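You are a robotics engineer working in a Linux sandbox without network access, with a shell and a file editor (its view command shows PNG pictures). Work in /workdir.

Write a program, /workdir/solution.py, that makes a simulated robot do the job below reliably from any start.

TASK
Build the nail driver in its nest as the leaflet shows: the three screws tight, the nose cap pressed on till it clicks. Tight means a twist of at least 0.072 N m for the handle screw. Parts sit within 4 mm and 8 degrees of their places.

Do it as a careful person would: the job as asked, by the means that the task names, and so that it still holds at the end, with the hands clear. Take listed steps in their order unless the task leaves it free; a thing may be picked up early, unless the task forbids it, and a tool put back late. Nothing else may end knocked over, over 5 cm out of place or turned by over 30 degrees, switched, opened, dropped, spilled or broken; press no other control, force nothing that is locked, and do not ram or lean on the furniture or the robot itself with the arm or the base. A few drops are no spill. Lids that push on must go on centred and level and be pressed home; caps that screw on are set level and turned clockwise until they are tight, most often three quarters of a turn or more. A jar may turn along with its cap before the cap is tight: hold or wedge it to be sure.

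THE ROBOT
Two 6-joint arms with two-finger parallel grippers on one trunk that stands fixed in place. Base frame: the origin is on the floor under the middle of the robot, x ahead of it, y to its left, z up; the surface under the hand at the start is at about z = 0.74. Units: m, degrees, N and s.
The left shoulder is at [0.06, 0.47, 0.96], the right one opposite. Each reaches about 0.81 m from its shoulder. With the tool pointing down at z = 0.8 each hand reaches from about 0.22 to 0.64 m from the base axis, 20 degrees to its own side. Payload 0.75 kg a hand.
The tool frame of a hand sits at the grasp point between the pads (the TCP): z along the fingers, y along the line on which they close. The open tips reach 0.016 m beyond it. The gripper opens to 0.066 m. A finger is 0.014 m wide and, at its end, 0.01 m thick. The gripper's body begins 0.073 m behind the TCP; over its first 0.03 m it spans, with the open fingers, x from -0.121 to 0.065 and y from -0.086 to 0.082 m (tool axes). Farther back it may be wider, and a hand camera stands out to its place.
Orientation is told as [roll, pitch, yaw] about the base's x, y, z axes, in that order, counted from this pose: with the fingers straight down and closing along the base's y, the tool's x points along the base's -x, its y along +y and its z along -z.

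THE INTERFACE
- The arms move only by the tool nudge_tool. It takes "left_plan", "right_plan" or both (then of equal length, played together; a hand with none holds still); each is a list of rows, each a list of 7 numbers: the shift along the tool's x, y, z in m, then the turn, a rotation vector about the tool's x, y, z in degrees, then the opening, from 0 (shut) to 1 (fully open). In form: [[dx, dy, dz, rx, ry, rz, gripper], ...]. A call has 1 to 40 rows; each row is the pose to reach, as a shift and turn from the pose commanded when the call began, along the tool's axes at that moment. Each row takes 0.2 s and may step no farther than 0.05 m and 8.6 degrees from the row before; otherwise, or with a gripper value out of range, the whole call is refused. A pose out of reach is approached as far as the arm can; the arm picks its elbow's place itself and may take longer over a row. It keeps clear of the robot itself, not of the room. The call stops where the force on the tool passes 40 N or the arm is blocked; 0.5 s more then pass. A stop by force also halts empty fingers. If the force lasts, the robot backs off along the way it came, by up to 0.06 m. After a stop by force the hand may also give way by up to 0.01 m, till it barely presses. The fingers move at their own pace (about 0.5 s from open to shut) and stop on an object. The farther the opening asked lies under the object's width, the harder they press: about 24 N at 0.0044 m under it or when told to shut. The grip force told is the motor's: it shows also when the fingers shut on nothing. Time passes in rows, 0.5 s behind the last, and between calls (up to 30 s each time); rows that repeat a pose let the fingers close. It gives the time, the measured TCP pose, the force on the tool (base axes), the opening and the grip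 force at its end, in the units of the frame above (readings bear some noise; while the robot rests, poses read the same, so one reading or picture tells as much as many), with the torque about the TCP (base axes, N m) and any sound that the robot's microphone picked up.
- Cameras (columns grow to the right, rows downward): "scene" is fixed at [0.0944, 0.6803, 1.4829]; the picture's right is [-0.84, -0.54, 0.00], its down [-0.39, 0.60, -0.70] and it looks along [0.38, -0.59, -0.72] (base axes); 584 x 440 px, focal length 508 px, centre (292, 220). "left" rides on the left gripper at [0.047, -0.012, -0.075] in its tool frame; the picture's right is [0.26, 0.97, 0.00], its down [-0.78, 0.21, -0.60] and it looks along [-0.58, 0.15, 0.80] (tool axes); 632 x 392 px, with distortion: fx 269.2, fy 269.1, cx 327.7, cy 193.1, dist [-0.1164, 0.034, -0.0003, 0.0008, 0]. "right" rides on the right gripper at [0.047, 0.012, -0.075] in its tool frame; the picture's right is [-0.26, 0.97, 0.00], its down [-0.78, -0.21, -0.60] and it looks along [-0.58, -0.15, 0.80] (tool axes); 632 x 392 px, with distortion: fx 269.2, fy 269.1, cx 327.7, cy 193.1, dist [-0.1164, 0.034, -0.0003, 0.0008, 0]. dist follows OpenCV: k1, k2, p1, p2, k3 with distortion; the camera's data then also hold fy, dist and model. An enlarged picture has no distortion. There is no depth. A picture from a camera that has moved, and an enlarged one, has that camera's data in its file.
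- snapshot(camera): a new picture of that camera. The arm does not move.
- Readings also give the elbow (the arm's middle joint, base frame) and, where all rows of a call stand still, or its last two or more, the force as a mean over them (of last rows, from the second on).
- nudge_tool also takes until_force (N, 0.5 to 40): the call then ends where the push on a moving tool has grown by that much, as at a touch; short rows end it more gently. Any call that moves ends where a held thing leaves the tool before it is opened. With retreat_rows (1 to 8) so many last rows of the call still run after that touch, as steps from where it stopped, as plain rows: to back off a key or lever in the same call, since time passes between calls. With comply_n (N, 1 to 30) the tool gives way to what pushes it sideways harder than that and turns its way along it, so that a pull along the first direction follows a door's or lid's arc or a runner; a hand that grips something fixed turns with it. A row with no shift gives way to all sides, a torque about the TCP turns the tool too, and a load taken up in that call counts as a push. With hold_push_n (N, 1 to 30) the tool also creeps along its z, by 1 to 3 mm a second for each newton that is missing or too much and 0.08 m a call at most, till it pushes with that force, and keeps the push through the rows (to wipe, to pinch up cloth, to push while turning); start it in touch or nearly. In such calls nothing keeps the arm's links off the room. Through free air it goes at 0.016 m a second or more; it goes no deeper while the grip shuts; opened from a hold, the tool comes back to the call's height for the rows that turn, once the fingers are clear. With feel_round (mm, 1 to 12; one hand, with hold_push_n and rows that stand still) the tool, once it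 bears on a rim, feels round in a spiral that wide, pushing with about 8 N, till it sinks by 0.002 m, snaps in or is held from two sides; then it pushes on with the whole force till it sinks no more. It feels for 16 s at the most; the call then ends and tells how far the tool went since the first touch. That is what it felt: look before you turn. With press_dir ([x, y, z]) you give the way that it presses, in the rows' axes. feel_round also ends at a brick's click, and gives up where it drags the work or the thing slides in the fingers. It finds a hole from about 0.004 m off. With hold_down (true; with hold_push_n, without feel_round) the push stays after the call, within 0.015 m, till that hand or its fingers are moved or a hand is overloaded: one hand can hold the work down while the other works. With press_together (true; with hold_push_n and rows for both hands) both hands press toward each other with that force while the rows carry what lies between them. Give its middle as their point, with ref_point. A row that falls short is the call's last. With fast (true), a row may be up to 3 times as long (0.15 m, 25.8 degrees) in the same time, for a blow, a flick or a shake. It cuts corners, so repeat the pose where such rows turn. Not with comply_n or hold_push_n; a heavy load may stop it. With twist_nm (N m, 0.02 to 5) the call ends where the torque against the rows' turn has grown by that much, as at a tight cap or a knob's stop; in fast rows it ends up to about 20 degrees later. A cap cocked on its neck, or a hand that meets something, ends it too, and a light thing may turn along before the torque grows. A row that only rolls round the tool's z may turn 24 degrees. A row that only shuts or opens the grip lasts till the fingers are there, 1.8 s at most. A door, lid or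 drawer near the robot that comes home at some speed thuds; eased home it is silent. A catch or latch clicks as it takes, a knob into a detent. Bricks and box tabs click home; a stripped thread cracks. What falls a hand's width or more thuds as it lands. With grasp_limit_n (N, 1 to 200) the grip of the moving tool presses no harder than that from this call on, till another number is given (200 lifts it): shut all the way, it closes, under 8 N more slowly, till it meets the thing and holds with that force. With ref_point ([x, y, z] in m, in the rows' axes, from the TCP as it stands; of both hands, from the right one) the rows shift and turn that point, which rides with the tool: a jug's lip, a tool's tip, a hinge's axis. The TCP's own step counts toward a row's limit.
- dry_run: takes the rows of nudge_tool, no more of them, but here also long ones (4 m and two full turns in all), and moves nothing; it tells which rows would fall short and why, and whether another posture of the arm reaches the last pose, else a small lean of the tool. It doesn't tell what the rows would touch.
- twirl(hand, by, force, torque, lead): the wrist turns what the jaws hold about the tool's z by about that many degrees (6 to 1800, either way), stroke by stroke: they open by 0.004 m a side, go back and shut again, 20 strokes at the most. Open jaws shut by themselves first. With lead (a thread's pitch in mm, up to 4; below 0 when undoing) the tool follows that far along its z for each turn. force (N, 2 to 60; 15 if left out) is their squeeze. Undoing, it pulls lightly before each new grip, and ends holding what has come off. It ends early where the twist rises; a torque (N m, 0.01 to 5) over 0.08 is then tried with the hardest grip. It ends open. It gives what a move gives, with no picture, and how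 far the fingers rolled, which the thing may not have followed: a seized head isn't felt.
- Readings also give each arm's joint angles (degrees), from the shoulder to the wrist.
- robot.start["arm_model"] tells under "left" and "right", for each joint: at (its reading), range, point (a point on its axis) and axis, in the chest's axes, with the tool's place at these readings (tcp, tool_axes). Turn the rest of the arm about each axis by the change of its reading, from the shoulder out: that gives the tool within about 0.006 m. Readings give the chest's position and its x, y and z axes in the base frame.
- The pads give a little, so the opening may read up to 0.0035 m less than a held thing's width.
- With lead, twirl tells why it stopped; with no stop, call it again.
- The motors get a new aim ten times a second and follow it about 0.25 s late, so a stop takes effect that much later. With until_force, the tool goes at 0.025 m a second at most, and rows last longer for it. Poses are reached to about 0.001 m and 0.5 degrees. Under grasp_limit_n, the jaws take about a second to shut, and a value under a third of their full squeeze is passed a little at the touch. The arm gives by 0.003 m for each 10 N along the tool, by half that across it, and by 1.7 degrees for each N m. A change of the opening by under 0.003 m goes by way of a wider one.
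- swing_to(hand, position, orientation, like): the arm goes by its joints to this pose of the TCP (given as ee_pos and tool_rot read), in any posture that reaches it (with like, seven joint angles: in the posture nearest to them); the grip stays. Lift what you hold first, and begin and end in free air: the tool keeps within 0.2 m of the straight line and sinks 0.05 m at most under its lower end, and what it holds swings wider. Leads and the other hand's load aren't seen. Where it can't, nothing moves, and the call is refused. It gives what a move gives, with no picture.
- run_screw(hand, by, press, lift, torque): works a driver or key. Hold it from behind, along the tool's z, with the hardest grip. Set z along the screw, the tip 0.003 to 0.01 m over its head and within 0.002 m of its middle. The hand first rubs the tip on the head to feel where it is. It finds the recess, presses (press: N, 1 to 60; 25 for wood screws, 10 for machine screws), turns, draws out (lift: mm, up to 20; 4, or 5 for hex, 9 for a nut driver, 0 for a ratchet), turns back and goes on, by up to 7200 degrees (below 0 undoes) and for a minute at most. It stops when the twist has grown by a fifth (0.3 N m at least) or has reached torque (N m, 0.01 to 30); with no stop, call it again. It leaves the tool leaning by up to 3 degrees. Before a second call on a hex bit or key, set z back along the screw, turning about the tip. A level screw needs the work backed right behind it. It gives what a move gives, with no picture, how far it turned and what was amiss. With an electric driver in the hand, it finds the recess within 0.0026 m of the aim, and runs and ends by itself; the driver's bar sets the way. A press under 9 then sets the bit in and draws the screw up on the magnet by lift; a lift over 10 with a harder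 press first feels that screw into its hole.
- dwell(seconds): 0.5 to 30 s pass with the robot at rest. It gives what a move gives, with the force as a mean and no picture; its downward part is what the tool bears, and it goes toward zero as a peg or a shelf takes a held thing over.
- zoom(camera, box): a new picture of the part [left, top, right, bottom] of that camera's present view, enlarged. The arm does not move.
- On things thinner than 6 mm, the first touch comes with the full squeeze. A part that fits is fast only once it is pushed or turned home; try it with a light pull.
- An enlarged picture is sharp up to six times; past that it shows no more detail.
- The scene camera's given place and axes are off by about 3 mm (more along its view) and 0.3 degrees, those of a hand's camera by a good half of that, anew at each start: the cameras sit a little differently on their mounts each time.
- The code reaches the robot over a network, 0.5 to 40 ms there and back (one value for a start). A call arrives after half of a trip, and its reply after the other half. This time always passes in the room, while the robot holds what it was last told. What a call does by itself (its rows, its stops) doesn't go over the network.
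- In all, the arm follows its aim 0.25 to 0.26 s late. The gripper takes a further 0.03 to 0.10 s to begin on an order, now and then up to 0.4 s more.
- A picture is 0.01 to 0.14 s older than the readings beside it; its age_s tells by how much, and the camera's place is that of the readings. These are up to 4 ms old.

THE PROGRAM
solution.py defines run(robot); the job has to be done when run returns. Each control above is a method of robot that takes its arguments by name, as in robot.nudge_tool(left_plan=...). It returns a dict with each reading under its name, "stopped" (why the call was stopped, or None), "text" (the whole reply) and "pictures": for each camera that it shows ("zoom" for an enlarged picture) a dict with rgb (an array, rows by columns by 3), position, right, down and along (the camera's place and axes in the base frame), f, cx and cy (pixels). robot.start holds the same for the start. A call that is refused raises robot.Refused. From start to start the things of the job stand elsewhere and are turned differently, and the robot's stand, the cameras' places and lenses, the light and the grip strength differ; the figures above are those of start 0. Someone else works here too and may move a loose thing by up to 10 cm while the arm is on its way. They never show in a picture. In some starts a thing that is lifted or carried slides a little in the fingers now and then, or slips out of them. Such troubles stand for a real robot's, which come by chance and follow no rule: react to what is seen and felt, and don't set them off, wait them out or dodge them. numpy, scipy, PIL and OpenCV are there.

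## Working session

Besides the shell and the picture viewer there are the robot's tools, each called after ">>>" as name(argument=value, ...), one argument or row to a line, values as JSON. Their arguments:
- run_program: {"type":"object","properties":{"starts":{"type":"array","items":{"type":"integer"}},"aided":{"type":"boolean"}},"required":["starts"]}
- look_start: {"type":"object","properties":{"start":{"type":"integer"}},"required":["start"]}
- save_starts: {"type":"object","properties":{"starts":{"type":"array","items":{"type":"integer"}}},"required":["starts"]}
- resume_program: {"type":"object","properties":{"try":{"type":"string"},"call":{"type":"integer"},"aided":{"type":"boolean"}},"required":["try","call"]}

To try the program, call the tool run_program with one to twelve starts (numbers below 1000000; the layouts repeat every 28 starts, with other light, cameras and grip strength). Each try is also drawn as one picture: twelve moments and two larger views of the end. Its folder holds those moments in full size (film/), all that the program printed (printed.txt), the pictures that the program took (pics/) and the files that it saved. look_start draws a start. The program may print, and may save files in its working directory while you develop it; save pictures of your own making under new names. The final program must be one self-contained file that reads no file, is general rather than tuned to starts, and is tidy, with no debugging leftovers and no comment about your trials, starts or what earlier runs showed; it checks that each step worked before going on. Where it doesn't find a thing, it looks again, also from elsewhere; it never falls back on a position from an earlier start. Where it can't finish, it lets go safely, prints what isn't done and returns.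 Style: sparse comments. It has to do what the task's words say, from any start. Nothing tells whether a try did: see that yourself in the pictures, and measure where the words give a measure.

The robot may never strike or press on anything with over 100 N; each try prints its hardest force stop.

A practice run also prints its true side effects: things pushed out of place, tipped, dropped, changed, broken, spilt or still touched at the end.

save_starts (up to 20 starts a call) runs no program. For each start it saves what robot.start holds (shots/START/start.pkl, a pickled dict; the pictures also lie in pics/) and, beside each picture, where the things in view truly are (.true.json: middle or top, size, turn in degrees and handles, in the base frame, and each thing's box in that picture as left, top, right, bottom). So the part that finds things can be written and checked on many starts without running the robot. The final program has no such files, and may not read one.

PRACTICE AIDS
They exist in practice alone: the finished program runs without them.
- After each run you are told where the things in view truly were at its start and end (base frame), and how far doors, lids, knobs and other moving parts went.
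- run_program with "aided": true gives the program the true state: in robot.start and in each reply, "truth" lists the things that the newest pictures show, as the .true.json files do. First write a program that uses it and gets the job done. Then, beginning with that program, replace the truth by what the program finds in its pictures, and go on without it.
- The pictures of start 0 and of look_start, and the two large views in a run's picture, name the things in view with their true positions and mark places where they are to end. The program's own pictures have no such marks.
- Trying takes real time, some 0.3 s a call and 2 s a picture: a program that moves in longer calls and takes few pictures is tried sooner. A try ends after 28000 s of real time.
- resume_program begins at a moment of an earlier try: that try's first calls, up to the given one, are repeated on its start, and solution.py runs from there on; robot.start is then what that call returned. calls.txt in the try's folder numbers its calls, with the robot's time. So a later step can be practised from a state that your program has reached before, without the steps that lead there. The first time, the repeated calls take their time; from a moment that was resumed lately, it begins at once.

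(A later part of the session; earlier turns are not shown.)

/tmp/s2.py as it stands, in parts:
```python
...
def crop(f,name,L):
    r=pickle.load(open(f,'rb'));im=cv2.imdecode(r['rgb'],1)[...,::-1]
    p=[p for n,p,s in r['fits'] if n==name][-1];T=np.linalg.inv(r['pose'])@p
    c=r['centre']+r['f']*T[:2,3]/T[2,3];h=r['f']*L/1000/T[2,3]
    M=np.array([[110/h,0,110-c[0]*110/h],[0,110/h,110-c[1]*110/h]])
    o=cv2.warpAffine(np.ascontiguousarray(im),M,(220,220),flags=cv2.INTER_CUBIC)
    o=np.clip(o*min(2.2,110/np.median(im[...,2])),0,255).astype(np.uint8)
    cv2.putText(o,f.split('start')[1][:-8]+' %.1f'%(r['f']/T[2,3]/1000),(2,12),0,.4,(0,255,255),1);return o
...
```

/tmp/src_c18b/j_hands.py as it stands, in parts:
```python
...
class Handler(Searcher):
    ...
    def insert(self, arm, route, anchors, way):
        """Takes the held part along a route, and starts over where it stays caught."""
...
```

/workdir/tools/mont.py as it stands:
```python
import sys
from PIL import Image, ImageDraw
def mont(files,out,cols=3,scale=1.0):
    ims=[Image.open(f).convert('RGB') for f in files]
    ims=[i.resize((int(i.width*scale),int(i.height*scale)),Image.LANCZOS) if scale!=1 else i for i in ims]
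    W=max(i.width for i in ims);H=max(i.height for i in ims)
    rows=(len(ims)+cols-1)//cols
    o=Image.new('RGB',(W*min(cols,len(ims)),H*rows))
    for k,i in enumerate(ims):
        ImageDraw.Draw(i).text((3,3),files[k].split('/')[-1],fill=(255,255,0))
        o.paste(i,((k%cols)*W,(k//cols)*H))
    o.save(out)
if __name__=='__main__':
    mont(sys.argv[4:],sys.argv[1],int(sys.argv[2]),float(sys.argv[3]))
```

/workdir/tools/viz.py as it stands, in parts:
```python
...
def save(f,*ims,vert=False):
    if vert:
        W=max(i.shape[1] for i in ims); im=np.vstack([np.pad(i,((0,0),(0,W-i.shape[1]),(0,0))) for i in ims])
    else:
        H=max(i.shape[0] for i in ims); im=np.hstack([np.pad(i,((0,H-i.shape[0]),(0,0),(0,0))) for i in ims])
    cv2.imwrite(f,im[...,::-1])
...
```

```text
truly, at the start (base frame, m): pegged handle half middle [0.358, 0.111, 0.751], turned -147.0 degrees; collared nail tube middle [0.611, -0.252, 0.762], turned -8.0 degrees; brass ram middle [0.559, -0.203, 0.757], turned -8.0 degrees; ram spring middle [0.548, -0.277, 0.757], turned -8.0 degrees; nylon buffer middle [0.54, -0.331, 0.759], turned -8.0 degrees; release button middle [0.43, -0.373, 0.747], turned -139.0 degrees; button spring middle [0.534, -0.376, 0.752], turned -8.0 degrees; drilled handle half middle [0.576, 0.002, 0.749], turned 178.0 degrees; handle screw middle [0.649, -0.102, 0.754], turned -127.0 degrees; handle screw middle [0.373, -0.286, 0.754], turned -99.0 degrees; handle screw middle [0.298, -0.097, 0.754], turned -17.0 degrees; chrome nose cap middle [0.594, -0.376, 0.759], turned -8.0 degrees; electric cross screwdriver middle [0.527, -0.469, 0.899], turned -92.0 degrees; way bar (green end pushed in: it drives in; red: o middle [0.522, -0.469, 0.848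], slid to 0.005 (shut -0.005, open 0.005); screw stand middle [0.362, -0.385, 0.751], turned -90.0 degrees; electric cross screwdriver shaft middle [0.528, -0.469, 0.795], turned to -0.0 degrees (shut 0.0, open 360.0)
truly, at the end (base frame, m): pegged handle half middle [0.419, -0.11, 0.757], turned -90.0 degrees; collared nail tube middle [0.463, -0.227, 0.763], turned 3.0 degrees; ram spring middle [0.462, -0.087, 0.762], turned -180.0 degrees; release button middle [0.422, -0.076, 0.763], turned -90.0 degrees; drilled handle half middle [0.419, -0.11, 0.771], turned -89.0 degrees; handle screw middle [0.455, -0.044, 0.769], turned 92.0 degrees; handle screw middle [0.434, -0.167, 0.769], turned 80.0 degrees; handle screw middle [0.367, -0.06, 0.769], turned 164.0 degrees; chrome nose cap middle [0.463, -0.289, 0.762], turned 24.0 degrees; electric cross screwdriver middle [0.525, -0.467, 0.899], turned -92.0 degrees; way bar (green end pushed in: it drives in; red: o middle [0.521, -0.468, 0.848], slid to 0.005 (shut -0.005, open 0.005); striker stand middle [0.442, 0.48, 0.76], turned -90.0 degrees; screw stand middle [0.362, -0.385, 0.751], turned -90.0 degrees; electric cross screwdriver shaft middle [0.528, -0.469, 0.795], turned to -10371.9 degrees (shut 0.0, open 360.0); pillar spacer middle [0.372, -0.68, 0.755], turned -90.0 degrees; cross screwdriver middle [0.619, -0.472, 0.837], turned -92.0 degrees
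truly, parts that move: way bar (green end pushed in: it drives in; red: o slides from -5 (shut) to 5 (open) mm: 5 at the start, 5 to 5 on the way, 5 at the end; electric cross screwdriver shaft turns from 0 (shut) to 360 (open) degrees: -0 at the start, -0 to -0 on the way, -0 at the end; electric cross screwdriver shaft turns from 0 (shut) to 360 (open) degrees: -0 at the start, -0 to -0 on the way, -0 at the end; electric cross screwdriver shaft turns from 0 (shut) to 360 (open) degrees: -0 at the start, -0 to -0 on the way, -0 at the end; electric cross screwdriver shaft turns from 0 (shut) to 360 (open) degrees: -0 at the start, -0 to -0 on the way, -0 at the end; electric cross screwdriver shaft turns from 0 (shut) to 360 (open) degrees: -0 at the start, -0 to -0 on the way, -0 at the end; electric cross screwdriver shaft turns from 0 (shut) to 360 (open) degrees: -0 at the start, -0 to -0 on the way, -0 at the end; electric cross screwdriver shaft turns from 0 (shut) to 360 (open) degrees: -0 at the start, -0 to -0 on the way, -0 at the end
The nail driver is built.

start 2016: the program ran to its end; ended at 1592 s after 792 calls; force stops 0; side effects: none; picture: runs/047_start2016/film.png
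truly, at the start (base frame, m): pegged handle half middle [0.316, 0.263, 0.751], turned -130.0 degrees; collared nail tube middle [0.56, -0.085, 0.762], turned -8.0 degrees; brass ram middle [0.507, -0.036, 0.757], turned -8.0 degrees; ram spring middle [0.497, -0.11, 0.757], turned -8.0 degrees; nylon buffer middle [0.489, -0.165, 0.759], turned -8.0 degrees; release button middle [0.537, 0.087, 0.747], turned 162.0 degrees; button spring middle [0.483, -0.209, 0.752], turned -8.0 degrees; drilled handle half middle [0.528, 0.281, 0.749], turned -180.0 degrees; handle screw middle [0.321, 0.12, 0.76], turned -27.0 degrees; handle screw middle [0.284, 0.105, 0.754], turned -112.0 degrees; handle screw middle [0.372, -0.152, 0.754], turned -112.0 degrees; chrome nose cap middle [0.543, -0.209, 0.759], turned -8.0 degrees; electric cross screwdriver middle [0.44, -0.35, 0.899], turned -94.0 degrees; screw stand middle [0.312, -0.235, 0.751], turned -90.0 degrees; way bar (green end pushed in: it drives in; red: o middle [0.436, -0.349, 0.848], slid to 0.005 (shut -0.005, open 0.005); works board middle [0.528, -0.118, 0.749], turned -98.0 degrees
truly, at the end (base frame, m): pegged handle half middle [0.37, 0.04, 0.757], turned -90.0 degrees; collared nail tube middle [0.413, -0.077, 0.763], turned 178.0 degrees; nylon buffer middle [0.413, 0.09, 0.762], turned -180.0 degrees; release button middle [0.372, 0.073, 0.763], turned -90.0 degrees; button spring middle [0.38, 0.055, 0.754], turned -20.0 degrees; drilled handle half middle [0.37, 0.04, 0.771], turned -90.0 degrees; handle screw middle [0.318, 0.09, 0.769], turned 31.0 degrees; handle screw middle [0.406, 0.106, 0.769], turned 157.0 degrees; handle screw middle [0.385, -0.017, 0.769], turned 62.0 degrees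; chrome nose cap middle [0.413, -0.139, 0.762], turned 176.0 degrees; electric cross screwdriver middle [0.44, -0.352, 0.899], turned -95.0 degrees; way bar (green end pushed in: it drives in; red: o middle [0.436, -0.351, 0.848], slid to 0.005 (shut -0.005, open 0.005); rusty striker middle [0.392, 0.63, 0.792], turned -90.0 degrees; pillar spacer middle [0.322, -0.53, 0.755], turned -90.0 degrees; cross screwdriver middle [0.533, -0.355, 0.837], turned -94.0 degrees; yellow die spring middle [0.392, -0.524, 0.758], turned -90.0 degrees
truly, parts that move: way bar (green end pushed in: it drives in; red: o slides from -5 (shut) to 5 (open) mm: 5 at the start, 5 to 5 on the way, 5 at the end; electric cross screwdriver shaft turns from 0 (shut) to 360 (open) degrees: -0 at the start, -0 to -0 on the way, -0 at the end; electric cross screwdriver shaft turns from 0 (shut) to 360 (open) degrees: -0 at the start, -0 to -0 on the way, -0 at the end; electric cross screwdriver shaft turns from 0 (shut) to 360 (open) degrees: -0 at the start, -0 to -0 on the way, -0 at the end; electric cross screwdriver shaft turns from 0 (shut) to 360 (open) degrees: -0 at the start, -0 to -0 on the way, -0 at the end; electric cross screwdriver shaft turns from 0 (shut) to 360 (open) degrees: -0 at the start, -0 to -0 on the way, -0 at the end; electric cross screwdriver shaft turns from 0 (shut) to 360 (open) degrees: -0 at the start, -0 to -0 on the way, -0 at the end; electric cross screwdriver shaft turns from 0 (shut) to 360 (open) degrees: -799.7 at the start, -799.7 to -799.7 on the way, -799.7 at the end
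The nail driver is built.

start 2017: the program ran to its end; ended at 1435 s after 747 calls; force stops 0; side effects: none; picture: runs/047_start2017/film.png
truly, at the start (base frame, m): pegged handle half middle [0.424, 0.288, 0.751], turned -173.0 degrees; collared nail tube middle [0.596, -0.196, 0.762], turned 0.0 degrees; brass ram middle [0.537, -0.155, 0.757], turned -1.0 degrees; ram spring middle [0.537, -0.229, 0.757], turned -1.0 degrees; nylon buffer middle [0.536, -0.284, 0.759], turned -1.0 degrees; release button middle [0.326, 0.081, 0.747], turned 161.0 degrees; button spring middle [0.535, -0.329, 0.752], turned -1.0 degrees; drilled handle half middle [0.647, 0.244, 0.749], turned -37.0 degrees; handle screw middle [0.448, -0.169, 0.76], turned 127.0 degrees; handle screw middle [0.424, -0.063, 0.76], turned 92.0 degrees; handle screw middle [0.409, -0.26, 0.754], turned -64.0 degrees; chrome nose cap middle [0.595, -0.321, 0.759], turned -1.0 degrees; electric cross screwdriver middle [0.494, -0.422, 0.899], turned -107.0 degrees; way bar (green end pushed in: it drives in; red: o middle [0.49, -0.421, 0.848], slid to 0.005 (shut -0.005, open 0.005); cross screwdriver middle [0.58, -0.449, 0.837], turned -107.0 degrees; screw stand middle [0.362, -0.335, 0.751], turned -90.0 degrees
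truly, at the end (base frame, m): pegged handle half middle [0.419, -0.06, 0.757], turned -90.0 degrees; collared nail tube middle [0.463, -0.177, 0.763], turned 3.0 degrees; release button middle [0.421, -0.028, 0.763], turned -90.0 degrees; drilled handle half middle [0.419, -0.06, 0.771], turned -89.0 degrees; handle screw middle [0.367, -0.01, 0.769], turned 70.0 degrees; handle screw middle [0.434, -0.117, 0.769], turned 124.0 degrees; handle screw middle [0.455, 0.006, 0.769], turned -89.0 degrees; chrome nose cap middle [0.464, -0.239, 0.762], turned 164.0 degrees; electric cross screwdriver middle [0.495, -0.422, 0.899], turned -108.0 degrees; way bar (green end pushed in: it drives in; red: o middle [0.49, -0.42, 0.848], slid to 0.005 (shut -0.005, open 0.005); cross screwdriver middle [0.581, -0.447, 0.837], turned -108.0 degrees; striker stand middle [0.442, 0.53, 0.76], turned -90.0 degrees; pillar spacer middle [0.372, -0.63, 0.755], turned -90.0 degrees; yellow die spring middle [0.442, -0.624, 0.758], turned -90.0 degrees; screw stand middle [0.362, -0.335, 0.751], turned -90.0 degrees; pillar spacer middle [0.372, -0.695, 0.755], turned -90.0 degrees
truly, parts that move: way bar (green end pushed in: it drives in; red: o slides from -5 (shut) to 5 (open) mm: 5 at the start, 5 to 5 on the way, 5 at the end; electric cross screwdriver shaft turns from 0 (shut) to 360 (open) degrees: -0 at the start, -0 to -0 on the way, -0 at the end; electric cross screwdriver shaft turns from 0 (shut) to 360 (open) degrees: -0 at the start, -0 to -0 on the way, -0 at the end; electric cross screwdriver shaft turns from 0 (shut) to 360 (open) degrees: -0 at the start, -0 to -0 on the way, -0 at the end; electric cross screwdriver shaft turns from 0 (shut) to 360 (open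) degrees: -0 at the start, -0 to -0 on the way, -0 at the end; electric cross screwdriver shaft turns from 0 (shut) to 360 (open) degrees: -0 at the start, -0 to -0 on the way, -0 at the end; electric cross screwdriver shaft turns from 0 (shut) to 360 (open) degrees: -0 at the start, -0 to -0 on the way, -0 at the end; electric cross screwdriver shaft turns from 0 (shut) to 360 (open) degrees: -0 at the start, -0 to -0 on the way, -0 at the end
The nail driver is built.

start 2018: the program ran to its end; ended at 1913 s after 1343 calls; force stops 0; side effects: none; picture: runs/047_start2018/film.png
truly, at the start (base frame, m): pegged handle half middle [0.342, 0.15, 0.751], turned -94.0 degrees; collared nail tube middle [0.541, -0.202, 0.762], turned -17.0 degrees; brass ram middle [0.497, -0.145, 0.757], turned -17.0 degrees; ram spring middle [0.475, -0.216, 0.757], turned -17.0 degrees; nylon buffer middle [0.458, -0.269, 0.759], turned -17.0 degrees; release button middle [0.547, 0.256, 0.747], turned 104.0 degrees; button spring middle [0.445, -0.312, 0.752], turned -17.0 degrees; drilled handle half middle [0.508, 0.093, 0.749], turned -105.0 degrees; handle screw middle [0.334, -0.094, 0.76], turned -95.0 degrees; handle screw middle [0.353, -0.034, 0.76], turned 18.0 degrees; chrome nose cap middle [0.505, -0.321, 0.759], turned -17.0 degrees; electric cross screwdriver middle [0.397, -0.429, 0.899], turned -100.0 degrees; cross screwdriver middle [0.485, -0.445, 0.837], turned -100.0 degrees; way bar (green end pushed in: it drives in; red: o middle [0.392, -0.428, 0.848], slid to 0.005 (shut -0.005, open 0.005); screwdriver block middle [0.442, -0.437, 0.775], turned -100.0 degrees; screw stand middle [0.312, -0.335, 0.751], turned -90.0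 degrees
truly, at the end (base frame, m): pegged handle half middle [0.369, -0.06, 0.757], turned -90.0 degrees; collared nail tube middle [0.411, -0.178, 0.763], turned 3.0 degrees; ram spring middle [0.411, -0.036, 0.763], turned 178.0 degrees; nylon buffer middle [0.412, -0.011, 0.763], turned 0.0 degrees; release button middle [0.372, -0.027, 0.763], turned -91.0 degrees; drilled handle half middle [0.369, -0.06, 0.771], turned -90.0 degrees; handle screw middle [0.383, -0.117, 0.769], turned 102.0 degrees; handle screw middle [0.318, -0.01, 0.769], turned 27.0 degrees; chrome nose cap middle [0.412, -0.24, 0.762], turned 15.0 degrees; electric cross screwdriver middle [0.4, -0.431, 0.899], turned -101.0 degrees; way bar (green end pushed in: it drives in; red: o middle [0.394, -0.429, 0.849], slid to 0.005 (shut -0.005, open 0.005); cross screwdriver middle [0.486, -0.445, 0.837], turned -101.0 degrees; rusty striker middle [0.392, 0.53, 0.792], turned -90.0 degrees; screwdriver block middle [0.443, -0.437, 0.775], turned -101.0 degrees; striker stand middle [0.392, 0.53, 0.76], turned -90.0 degrees; pillar spacer middle [0.322, -0.63, 0.755], turned -90.0 degrees
truly, parts that move: way bar (green end pushed in: it drives in; red: o slides from -5 (shut) to 5 (open) mm: 5 at the start, 5 to 5 on the way, 5 at the end; electric cross screwdriver shaft turns from 0 (shut) to 360 (open) degrees: -0 at the start, -0 to -0 on the way, -0 at the end; electric cross screwdriver shaft turns from 0 (shut) to 360 (open) degrees: -0 at the start, -0 to -0 on the way, -0 at the end; electric cross screwdriver shaft turns from 0 (shut) to 360 (open) degrees: -0 at the start, -0 to -0 on the way, -0 at the end; electric cross screwdriver shaft turns from 0 (shut) to 360 (open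) degrees: -0 at the start, -0 to -0 on the way, -0 at the end; electric cross screwdriver shaft turns from 0 (shut) to 360 (open) degrees: -0 at the start, -0 to -0 on the way, -0 at the end; electric cross screwdriver shaft turns from 0 (shut) to 360 (open) degrees: -0 at the start, -0 to -0 on the way, -0 at the end; electric cross screwdriver shaft turns from 0 (shut) to 360 (open) degrees: -0 at the start, -0 to -0 on the way, -0 at the end
The nail driver is built.

start 2019: the program ran to its end; ended at 1636 s after 858 calls; force stops 0; side effects: none; picture: runs/047_start2019/film.png
truly, at the start (base frame, m): pegged handle half middle [0.374, 0.23, 0.751], turned -128.0 degrees; collared nail tube middle [0.611, -0.11, 0.762], turned -14.0 degrees; brass ram middle [0.564, -0.056, 0.757], turned -15.0 degrees; ram spring middle [0.545, -0.128, 0.757], turned -15.0 degrees; nylon buffer middle [0.531, -0.181, 0.759], turned -15.0 degrees; release button middle [0.521, 0.062, 0.747], turned -110.0 degrees; button spring middle [0.52, -0.225, 0.752], turned -15.0 degrees; drilled handle half middle [0.588, 0.219, 0.749], turned -161.0 degrees; handle screw middle [0.631, -0.311, 0.754], turned -4.0 degrees; handle screw middle [0.372, -0.297, 0.754], turned 69.0 degrees; handle screw middle [0.391, -0.17, 0.754], turned -54.0 degrees; chrome nose cap middle [0.58, -0.231, 0.759], turned -14.0 degrees; electric cross screwdriver middle [0.437, -0.372, 0.899], turned -90.0 degrees; way bar (green end pushed in: it drives in; red: o middle [0.433, -0.372, 0.848], slid to 0.005 (shut -0.005, open 0.005); screw stand middle [0.345, -0.276, 0.751], turned -92.0 degrees; cross screwdriver middle [0.527, -0.372, 0.837], turned -90.0 degrees
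truly, at the end (base frame, m): pegged handle half middle [0.419, -0.01, 0.757], turned -89.0 degrees; collared nail tube middle [0.463, -0.127, 0.763], turned 178.0 degrees; brass ram middle [0.462, -0.03, 0.763], turned -179.0 degrees; release button middle [0.421, 0.023, 0.763], turned -90.0 degrees; drilled handle half middle [0.419, -0.01, 0.771], turned -89.0 degrees; handle screw middle [0.367, 0.04, 0.769], turned -127.0 degrees; handle screw middle [0.434, -0.067, 0.769], turned 146.0 degrees; chrome nose cap middle [0.463, -0.189, 0.762], turned 9.0 degrees; electric cross screwdriver middle [0.437, -0.373, 0.899], turned -90.0 degrees; way bar (green end pushed in: it drives in; red: o middle [0.433, -0.372, 0.848], slid to 0.005 (shut -0.005, open 0.005); cross screwdriver middle [0.527, -0.371, 0.837], turned -90.0 degrees; rusty striker middle [0.442, 0.58, 0.792], turned -90.0 degrees; pillar spacer middle [0.372, -0.58, 0.755], turned -90.0 degrees; striker stand middle [0.442, 0.58, 0.76], turned -90.0 degrees; yellow die spring middle [0.442, -0.574, 0.758], turned -90.0 degrees; pillar spacer middle [0.372, -0.645, 0.755], turned -90.0 degrees
truly, parts that move: way bar (green end pushed in: it drives in; red: o slides from -5 (shut) to 5 (open) mm: 5 at the start, 5 to 5 on the way, 5 at the end; electric cross screwdriver shaft turns from 0 (shut) to 360 (open) degrees: -0 at the start, -0 to -0 on the way, -0 at the end; electric cross screwdriver shaft turns from 0 (shut) to 360 (open) degrees: -0.2 at the start, -0.2 to -0.2 on the way, -0.2 at the end; electric cross screwdriver shaft turns from 0 (shut) to 360 (open) degrees: -0.3 at the start, -0.3 to -0.3 on the way, -0.3 at the end; electric cross screwdriver shaft turns from 0 (shut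) to 360 (open) degrees: -0.3 at the start, -0.3 to -0.3 on the way, -0.3 at the end; electric cross screwdriver shaft turns from 0 (shut) to 360 (open) degrees: -0.3 at the start, -0.3 to -0.3 on the way, -0.3 at the end; electric cross screwdriver shaft turns from 0 (shut) to 360 (open) degrees: -0.3 at the start, -0.3 to -0.3 on the way, -0.3 at the end; electric cross screwdriver shaft turns from 0 (shut) to 360 (open) degrees: -0.3 at the start, -0.3 to -0.3 on the way, -0.3 at the end
The nail driver is built.

start 2020: the program ran to its end; ended at 1320 s after 707 calls; force stops 0; side effects: none; picture: runs/047_start2020/film.png
truly, at the start (base frame, m): pegged handle half middle [0.322, 0.257, 0.751], turned -107.0 degrees; collared nail tube middle [0.573, -0.134, 0.762], turned -5.0 degrees; brass ram middle [0.518, -0.087, 0.757], turned -5.0 degrees; ram spring middle [0.511, -0.161, 0.757], turned -5.0 degrees; nylon buffer middle [0.506, -0.216, 0.759], turned -5.0 degrees; release button middle [0.563, 0.313, 0.747], turned -20.0 degrees; button spring middle [0.502, -0.261, 0.752], turned -5.0 degrees; drilled handle half middle [0.548, 0.144, 0.749], turned -88.0 degrees; handle screw middle [0.363, -0.014, 0.76], turned 102.0 degrees; handle screw middle [0.369, -0.059, 0.76], turned 86.0 degrees; handle screw middle [0.565, -0.395, 0.754], turned 46.0 degrees; chrome nose cap middle [0.562, -0.258, 0.759], turned -5.0 degrees; electric cross screwdriver middle [0.402, -0.374, 0.899], turned -108.0 degrees; cross screwdriver middle [0.487, -0.402, 0.837], turned -108.0 degrees; way bar (green end pushed in: it drives in; red: o middle [0.397, -0.372, 0.848], slid to 0.005 (shut -0.005, open 0.005); screwdriver block middle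 [0.445, -0.388, 0.775], turned -108.0 degrees
truly, at the end (base frame, m): pegged handle half middle [0.369, -0.01, 0.757], turned -90.0 degrees; collared nail tube middle [0.412, -0.127, 0.763], turned 3.0 degrees; release button middle [0.372, 0.023, 0.763], turned -90.0 degrees; button spring middle [0.371, 0.043, 0.762], turned -180.0 degrees; drilled handle half middle [0.369, -0.01, 0.771], turned -90.0 degrees; handle screw middle [0.406, 0.056, 0.769], turned -11.0 degrees; handle screw middle [0.318, 0.04, 0.769], turned -98.0 degrees; handle screw middle [0.384, -0.067, 0.769], turned 107.0 degrees; chrome nose cap middle [0.412, -0.19, 0.762], turned 176.0 degrees; electric cross screwdriver middle [0.401, -0.37, 0.899], turned -109.0 degrees; way bar (green end pushed in: it drives in; red: o middle [0.397, -0.37, 0.848], slid to 0.005 (shut -0.005, open 0.005); cross screwdriver middle [0.487, -0.401, 0.837], turned -109.0 degrees; rusty striker middle [0.392, 0.58, 0.792], turned -90.0 degrees; pillar spacer middle [0.322, -0.58, 0.755], turned -90.0 degrees; striker stand middle [0.392, 0.58, 0.76], turned -90.0 degrees; yellow die spring middle [0.392, -0.574, 0.758], turned -90.0 degrees
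truly, parts that move: way bar (green end pushed in: it drives in; red: o slides from -5 (shut) to 5 (open) mm: 5 at the start, 5 to 5 on the way, 5 at the end; electric cross screwdriver shaft turns from 0 (shut) to 360 (open) degrees: -0 at the start, -0 to -0 on the way, -0 at the end; electric cross screwdriver shaft turns from 0 (shut) to 360 (open) degrees: -0 at the start, -0 to -0 on the way, -0 at the end; electric cross screwdriver shaft turns from 0 (shut) to 360 (open) degrees: -0 at the start, -0 to -0 on the way, -0 at the end; electric cross screwdriver shaft turns from 0 (shut) to 360 (open) degrees: -0 at the start, -0 to -0 on the way, -0 at the end; electric cross screwdriver shaft turns from 0 (shut) to 360 (open) degrees: -0 at the start, -0 to -0 on the way, -0 at the end; electric cross screwdriver shaft turns from 0 (shut) to 360 (open) degrees: -0 at the start, -0 to -0 on the way, -0 at the end; electric cross screwdriver shaft turns from 0 (shut) to 360 (open) degrees: -0 at the start, -0 to -0 on the way, -0 at the end
The nail driver is built.

start 2021: the program ran to its end; ended at 1511 s after 793 calls; force stops 1, the hardest at 40 N; side effects: none; picture: runs/047_start2021/film.png
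truly, at the start (base frame, m): pegged handle half middle [0.391, 0.213, 0.751], turned 91.0 degrees; collared nail tube middle [0.618, -0.075, 0.762], turned 7.0 degrees; brass ram middle [0.554, -0.041, 0.757], turned 7.0 degrees; ram spring middle [0.564, -0.115, 0.757], turned 7.0 degrees; nylon buffer middle [0.57, -0.17, 0.759], turned 7.0 degrees; release button middle [0.571, 0.086, 0.747], turned -3.0 degrees; button spring middle [0.575, -0.214, 0.752], turned 7.0 degrees; drilled handle half middle [0.566, 0.231, 0.749], turned 126.0 degrees; handle screw middle [0.431, -0.227, 0.754], turned -99.0 degrees; handle screw middle [0.468, -0.196, 0.754], turned -20.0 degrees; handle screw middle [0.598, -0.272, 0.754], turned -158.0 degrees; chrome nose cap middle [0.634, -0.198, 0.759], turned 7.0 degrees; electric cross screwdriver middle [0.472, -0.422, 0.899], turned -75.0 degrees; screw stand middle [0.362, -0.285, 0.751], turned -90.0 degrees; cross screwdriver middle [0.559, -0.399, 0.837], turned -75.0 degrees; screwdriver block middle [0.517, -0.41, 0.775], turned -75.0 degrees
truly, at the end (base frame, m): pegged handle half middle [0.42, -0.01, 0.757], turned -90.0 degrees; collared nail tube middle [0.463, -0.127, 0.763], turned 178.0 degrees; brass ram middle [0.462, -0.03, 0.763], turned 179.0 degrees; release button middle [0.422, 0.023, 0.763], turned -90.0 degrees; drilled handle half middle [0.419, -0.01, 0.771], turned -90.0 degrees; handle screw middle [0.434, -0.067, 0.769], turned 180.0 degrees; chrome nose cap middle [0.463, -0.189, 0.762], turned 175.0 degrees; electric cross screwdriver middle [0.472, -0.422, 0.899], turned -75.0 degrees; rusty striker middle [0.442, 0.58, 0.792], turned -90.0 degrees; pillar spacer middle [0.372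, -0.58, 0.755], turned -90.0 degrees; yellow die spring middle [0.442, -0.574, 0.758], turned -90.0 degrees; striker stand middle [0.442, 0.58, 0.76], turned -90.0 degrees; pillar spacer middle [0.372, -0.645, 0.755], turned -90.0 degrees; yellow die spring middle [0.442, -0.639, 0.758], turned -90.0 degrees; screwdriver block middle [0.517, -0.411, 0.775], turned -75.0 degrees; flanged bush middle [0.512, -0.58, 0.752], turned -90.0 degrees
truly, parts that move: way bar (green end pushed in: it drives in; red: o slides from -5 (shut) to 5 (open) mm: 5 at the start, 5 to 5 on the way, 5 at the end; electric cross screwdriver shaft turns from 0 (shut) to 360 (open) degrees: -0 at the start, -10457.6 to -0 on the way, -10457.6 at the end; electric cross screwdriver shaft turns from 0 (shut) to 360 (open) degrees: -0 at the start, -0 to -0 on the way, -0 at the end; electric cross screwdriver shaft turns from 0 (shut) to 360 (open) degrees: -0 at the start, -0 to -0 on the way, -0 at the end; electric cross screwdriver shaft turns from 0 (shut) to 360 (open) degrees: -0 at the start, -0 to -0 on the way, -0 at the end; electric cross screwdriver shaft turns from 0 (shut) to 360 (open) degrees: -0 at the start, -0 to -0 on the way, -0 at the end; electric cross screwdriver shaft turns from 0 (shut) to 360 (open) degrees: -0 at the start, -0 to -0 on the way, -0 at the end; electric cross screwdriver shaft turns from 0 (shut) to 360 (open) degrees: -0 at the start, -0 to -0 on the way, -0 at the end
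The nail driver is built.

start 2022: the program ran to its end; ended at 2036 s after 1248 calls; force stops 0; side effects: none; picture: runs/047_start2022/film.png
truly, at the start (base frame, m): pegged handle half middle [0.364, 0.198, 0.751], turned -61.0 degrees; collared nail tube middle [0.554, -0.144, 0.762], turned -2.0 degrees; brass ram middle [0.497, -0.101, 0.757], turned -3.0 degrees; ram spring middle [0.494, -0.175, 0.757], turned -3.0 degrees; nylon buffer middle [0.491, -0.23, 0.759], turned -3.0 degrees; release button middle [0.521, 0.16, 0.747], turned -99.0 degrees; button spring middle [0.489, -0.275, 0.752], turned -3.0 degrees; drilled handle half middle [0.553, 0.27, 0.749], turned -2.0 degrees; handle screw middle [0.425, -0.258, 0.754], turned 172.0 degrees; handle screw middle [0.328, 0.001, 0.76], turned -168.0 degrees; handle screw middle [0.339, 0.038, 0.76], turned 25.0 degrees; chrome nose cap middle [0.55, -0.269, 0.759], turned -2.0 degrees; electric cross screwdriver middle [0.423, -0.417, 0.899], turned -82.0 degrees; screw stand middle [0.312, -0.285, 0.751], turned -90.0 degrees; cross screwdriver middle [0.512, -0.405, 0.837], turned -82.0 degrees; works board middle [0.525, -0.181, 0.749], turned -93.0 degrees
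truly, at the end (base frame, m): pegged handle half middle [0.369, -0.01, 0.757], turned -90.0 degrees; collared nail tube middle [0.413, -0.127, 0.763], turned 3.0 degrees; ram spring middle [0.411, 0.015, 0.762], turned 0.0 degrees; nylon buffer middle [0.412, 0.04, 0.762], turned 180.0 degrees; release button middle [0.372, 0.024, 0.763], turned -90.0 degrees; button spring middle [0.372, 0.044, 0.763], turned 180.0 degrees; drilled handle half middle [0.369, -0.01, 0.771], turned -90.0 degrees; handle screw middle [0.384, -0.067, 0.769], turned 165.0 degrees; handle screw middle [0.406, 0.056, 0.769], turned 157.0 degrees; handle screw middle [0.318, 0.04, 0.769], turned 136.0 degrees; chrome nose cap middle [0.413, -0.189, 0.762], turned 10.0 degrees; electric cross screwdriver middle [0.424, -0.42, 0.899], turned -82.0 degrees; way bar (green end pushed in: it drives in; red: o middle [0.419, -0.42, 0.848], slid to 0.005 (shut -0.005, open 0.005); cross screwdriver middle [0.512, -0.406, 0.837], turned -82.0 degrees; rusty striker middle [0.392, 0.58, 0.792], turned -90.0 degrees; pillar spacer middle [0.322, -0.58, 0.755], turned -90.0 degrees
truly, parts that move: way bar (green end pushed in: it drives in; red: o slides from -5 (shut) to 5 (open) mm: 5 at the start, 5 to 5 on the way, 5 at the end; electric cross screwdriver shaft turns from 0 (shut) to 360 (open) degrees: -0 at the start, -11998.4 to -0 on the way, -11998.4 at the end; electric cross screwdriver shaft turns from 0 (shut) to 360 (open) degrees: -0 at the start, -0 to -0 on the way, -0 at the end; electric cross screwdriver shaft turns from 0 (shut) to 360 (open) degrees: -0 at the start, -0 to -0 on the way, -0 at the end; electric cross screwdriver shaft turns from 0 (shut) to 360 (open) degrees: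 -0 at the start, -0 to -0 on the way, -0 at the end; electric cross screwdriver shaft turns from 0 (shut) to 360 (open) degrees: -0 at the start, -0 to -0 on the way, -0 at the end; electric cross screwdriver shaft turns from 0 (shut) to 360 (open) degrees: -0 at the start, -0 to -0 on the way, -0 at the end; electric cross screwdriver shaft turns from 0 (shut) to 360 (open) degrees: -0 at the start, -0 to -0 on the way, -0 at the end
The nail driver is built.

start 2032: the program ran to its end; ended at 1520 s after 820 calls; force stops 0; side effects: none; picture: runs/047_start2032/film.png
truly, at the start (base frame, m): pegged handle half middle [0.326, 0.267, 0.751], turned -95.0 degrees; collared nail tube middle [0.528, -0.038, 0.762], turned 2.0 degrees; brass ram middle [0.468, 0.001, 0.757], turned 2.0 degrees; ram spring middle [0.471, -0.074, 0.757], turned 2.0 degrees; nylon buffer middle [0.473, -0.129, 0.759], turned 2.0 degrees; release button middle [0.341, -0.069, 0.747], turned -2.0 degrees; button spring middle [0.474, -0.174, 0.752], turned 2.0 degrees; drilled handle half middle [0.565, 0.378, 0.749], turned 78.0 degrees; handle screw middle [0.346, 0.115, 0.76], turned -14.0 degrees; handle screw middle [0.265, -0.085, 0.754], turned 61.0 degrees; handle screw middle [0.413, -0.137, 0.754], turned -158.0 degrees; chrome nose cap middle [0.534, -0.163, 0.759], turned 2.0 degrees; electric cross screwdriver middle [0.427, -0.266, 0.899], turned -91.0 degrees; way bar (green end pushed in: it drives in; red: o middle [0.422, -0.266, 0.848], slid to 0.005 (shut -0.005, open 0.005); cross screwdriver middle [0.517, -0.268, 0.837], turned -91.0 degrees; screw stand middle [0.277, -0.166, 0.751], turned -95.0 degrees
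truly, at the end (base frame, m): pegged handle half middle [0.319, 0.09, 0.757], turned -90.0 degrees; collared nail tube middle [0.362, -0.027, 0.763], turned 178.0 degrees; nylon buffer middle [0.361, 0.139, 0.763], turned -179.0 degrees; release button middle [0.322, 0.124, 0.763], turned -90.0 degrees; button spring middle [0.334, 0.106, 0.754], turned 133.0 degrees; drilled handle half middle [0.319, 0.09, 0.771], turned -90.0 degrees; handle screw middle [0.267, 0.14, 0.769], turned -99.0 degrees; handle screw middle [0.334, 0.033, 0.769], turned 168.0 degrees; chrome nose cap middle [0.363, -0.089, 0.762], turned 176.0 degrees; electric cross screwdriver middle [0.427, -0.269, 0.899], turned -91.0 degrees; yellow die spring middle [0.342, -0.539, 0.758], turned -90.0 degrees; yellow die spring middle [0.342, -0.474, 0.758], turned -90.0 degrees; pillar spacer middle [0.272, -0.48, 0.755], turned -90.0 degrees; pillar spacer middle [0.272, -0.545, 0.755], turned -90.0 degrees; rusty striker middle [0.342, 0.68, 0.792], turned -90.0 degrees; flanged bush middle [0.412, -0.48, 0.752], turned -90.0 degrees
truly, parts that move: way bar (green end pushed in: it drives in; red: o slides from -5 (shut) to 5 (open) mm: 5 at the start, 5 to 5 on the way, 5 at the end; electric cross screwdriver shaft turns from 0 (shut) to 360 (open) degrees: -0 at the start, -0 to -0 on the way, -0 at the end; electric cross screwdriver shaft turns from 0 (shut) to 360 (open) degrees: -0 at the start, -0 to -0 on the way, -0 at the end; electric cross screwdriver shaft turns from 0 (shut) to 360 (open) degrees: -0 at the start, -0 to -0 on the way, -0 at the end; electric cross screwdriver shaft turns from 0 (shut) to 360 (open) degrees: -0 at the start, -0.1 to -0 on the way, -0.1 at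 the end; electric cross screwdriver shaft turns from 0 (shut) to 360 (open) degrees: -0.1 at the start, -0.1 to -0.1 on the way, -0.1 at the end; electric cross screwdriver shaft turns from 0 (shut) to 360 (open) degrees: -0.1 at the start, -0.1 to -0.1 on the way, -0.1 at the end; electric cross screwdriver shaft turns from 0 (shut) to 360 (open) degrees: -0.1 at the start, -0.1 to -0.1 on the way, -0.1 at the end
The nail driver is built.
```

```bash
cd /workdir; cat > /tmp/f1.py <<'E'
import glob,os,sys
sys.path.insert(0,'/workdir/tools')
from mont import mont
for s,a,b,o in ((2016,370,520,'/tmp/m1.png'),(2032,390,540,'/tmp/m2.png')):
    fs=sorted(glob.glob('/workdir/runs/047_start%d/pics/*_zoom.png'%s),key=lambda f:int(os.path.basename(f).split('_')[0]))
    fs=[f for f in fs if a<=int(os.path.basename(f).split('_')[0])<=b];print(len(fs));mont(fs[:56],o,8,0.31)
E
python /tmp/f1.py
```

```text
64
57
```

View /tmp/m1.png

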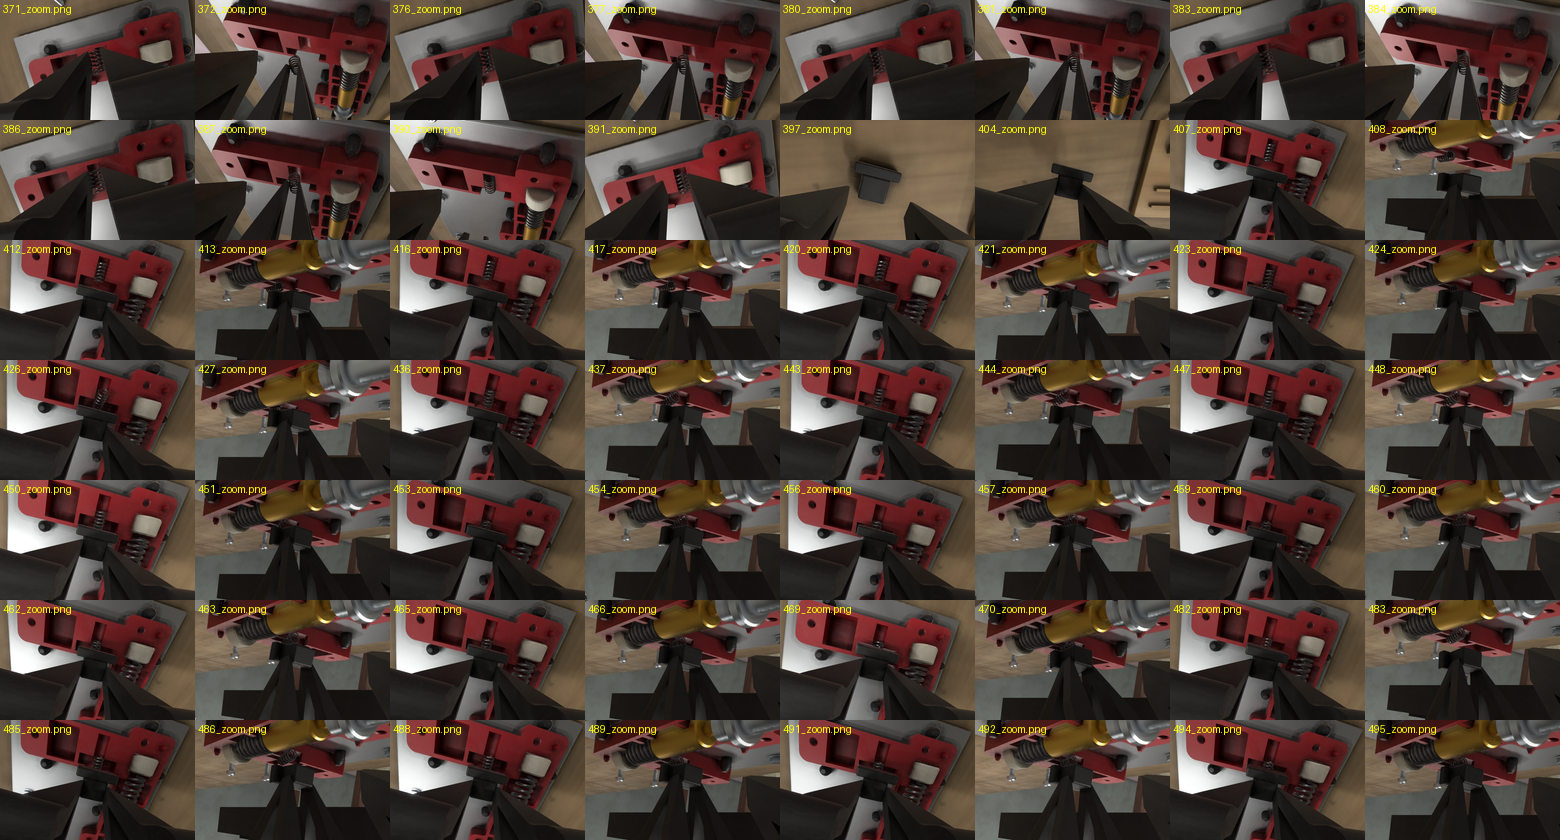

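View /tmp/m2.png

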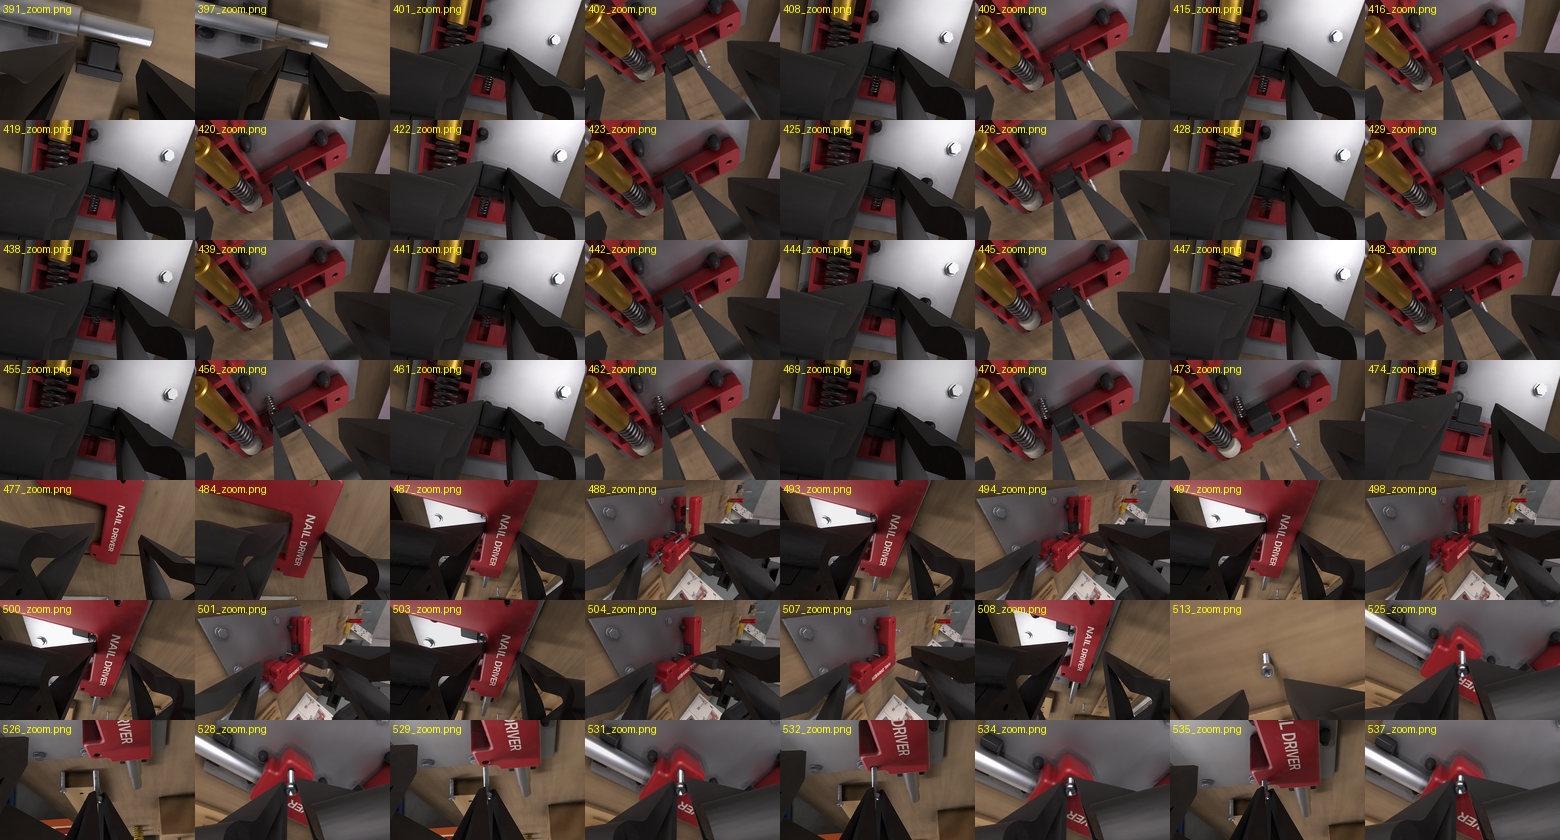

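```bash
cd /workdir; cat > /tmp/f2.py <<'E'
from PIL import Image,ImageDraw,ImageEnhance
L=[(2016,k) for k in (391,407,420,423,426,436,447,453,469,482)]+[(2032,k) for k in (401,422,425,428,438,441,447,455,473,474)]
W=310;o=Image.new('RGB',(W*5,W*4))
for i,(s,k) in enumerate(L):
    im=Image.open('/workdir/runs/047_start%d/pics/%d_zoom.png'%(s,k)).convert('RGB');w,h=im.size;cy=h//2-(40 if s==2016 else -30)
    im=im.crop((w//2-115,cy-115,w//2+115,cy+115)).resize((W,W),Image.LANCZOS).point(lambda v:255*(v/255)**.6);ImageDraw.Draw(im).text((3,3),'%d %d'%(s,k),fill=(255,255,0));o.paste(im,(i%5*W,i//5*W))
o.save('/tmp/m1.png')
E
python /tmp/f2.py; for f in runs/04[2-5]_start*/log.txt; do awk -v f=$f '/CHECKPOINT button /{on=1} /CHECKPOINT drilled/{on=0} on&&/ rub /{r++} on&&/ step /{s++} /TRUTH button spring/{t=$0} /FINAL button spring/{g=$0} END{sub(/.*TRUTH button spring/,"",t); sub(/.*FINAL button spring/,"",g); if(s) print substr(f,6,14),"steps",s,"rubs",r+0,t,"|",g}' $f; done
```

```text
042_start196/l steps 3 rubs 0  True [-0.73 -0.    0.  ] T[0, 1, -1] t90 y180.0 |  T[1, 0, -1] t90 y180.0
042_start197/l steps 4 rubs 1  True [-0.15  0.    0.  ] T[-1, 0, -1] t90 y-180.0 | 
042_start200/l steps 3 rubs 0  True [-0.85  0.    0.  ] T[0, 1, 0] t89 y177.0 |  T[1, 0, -1] t90 y-180.0
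042_start204/l steps 4 rubs 1  True [0.09 0.   0.  ] T[0, 1, -1] t90 y1.0 |  T[1, 0, -1] t90 y0.0
042_start205/l steps 8 rubs 5  True [1.27 0.   0.  ] T[1, -1, -1] t90 y-179.0 |  T[0, 1, -1] t90 y0.0
042_start208/l steps 5 rubs 6  True [-0.38  0.    0.  ] T[1, 0, -1] t90 y-179.0 |  T[-1, 1, 0] t90 y-179.0
042_start212/l steps 4 rubs 0  True [2.8 0.  0. ] T[3, 1, 0] t89 y177.0 |  T[1, 0, 0] t89 y177.0
043_start226/l steps 4 rubs 1  True [-0.35  0.    0.  ] T[0, 0, -1] t90 y-180.0 |  T[1, 1, -1] t90 y180.0
043_start229/l steps 3 rubs 0  True [1.09 0.   0.  ] T[0, 1, -1] t90 y0.0 |  T[0, 0, -1] t90 y0.0
043_start238/l steps 3 rubs 0  True [3.26 0.   0.  ] T[2, 1, -1] t90 y180.0 |  T[0, 0, 0] t90 y-180.0
043_start239/l steps 4 rubs 1  True [-1.38  0.    0.  ] T[1, 0, -1] t90 y-1.0 |  T[0, 0, -1] t90 y0.0
043_start241/l steps 7 rubs 1  True [1.43 0.   0.  ] T[-1, 0, -1] t90 y-180.0 |  T[1, 0, 0] t89 y177.0
043_start242/l steps 4 rubs 1  True [-0.63  0.    0.  ] T[0, 1, -1] t90 y-180.0 |  T[1, 0, -1] t90 y-179.0
043_start245/l steps 3 rubs 0  True [-0.16  0.    0.  ] T[1, 0, -1] t90 y180.0 |  T-
043_start246/l steps 3 rubs 0  True [0.87 0.   0.  ] T[1, 1, -1] t90 y-4.0 |  T[0, 1, -1] t90 y0.0
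043_start247/l steps 4 rubs 0  True [3.69 0.   0.  ] T[2, 0, 0] t89 y177.0 |  T[1, 1, 0] t89 y177.0
043_start251/l steps 3 rubs 0  True [2.66 0.   0.  ] T[2, 0, 0] t89 y177.0 |  T[1, 0, 0] t89 y177.0
045_start1011/ steps 5 rubs 1  True [-0.44 -0.    0.  ] T[0, 1, 0] t89 y179.0 |  T[1, 0, -1] t90 y0.0
045_start1014/ steps 5 rubs 2  True [1.94 0.   0.  ] T[2, 0, -1] t90 y-180.0 |  T[1, 0, -1] t90 y-180.0
045_start1018/ steps 5 rubs 0  True [-0.76  0.    0.  ] T[-1, 0, -1] t90 y-179.0 | 
045_start1019/ steps 4 rubs 1  True [2.17 0.   0.  ] T[2, 0, -1] t90 y0.0 |  T[0, 1, 0] t90 y0.0
045_start1021/ steps 3 rubs 0  True [1.51 0.   0.  ] T[2, 1, -1] t90 y2.0 |  T[1, 0, -1] t90 y0.0
045_start1027/ steps 6 rubs 5  True [1.29 0.   0.  ] T[2, 1, -1] t90 y0.0 |  T[1, 0, -1] t90 y0.0
045_start1028/ steps 4 rubs 1  True [ 2.77 -0.    0.  ] T[2, 0, -1] t90 y0.0 |  T[1, 0, -1] t90 y0.0
045_start1032/ steps 3 rubs 0  True [ 0.05 -0.    0.  ] T[0, 0, -1] t90 y-180.0 |  T[-1, 0, 0] t90 y180.0
045_start1033/ steps 3 rubs 0  True [4.58 0.   0.  ] T[2, 1, 0] t90 y-180.0 | 
```

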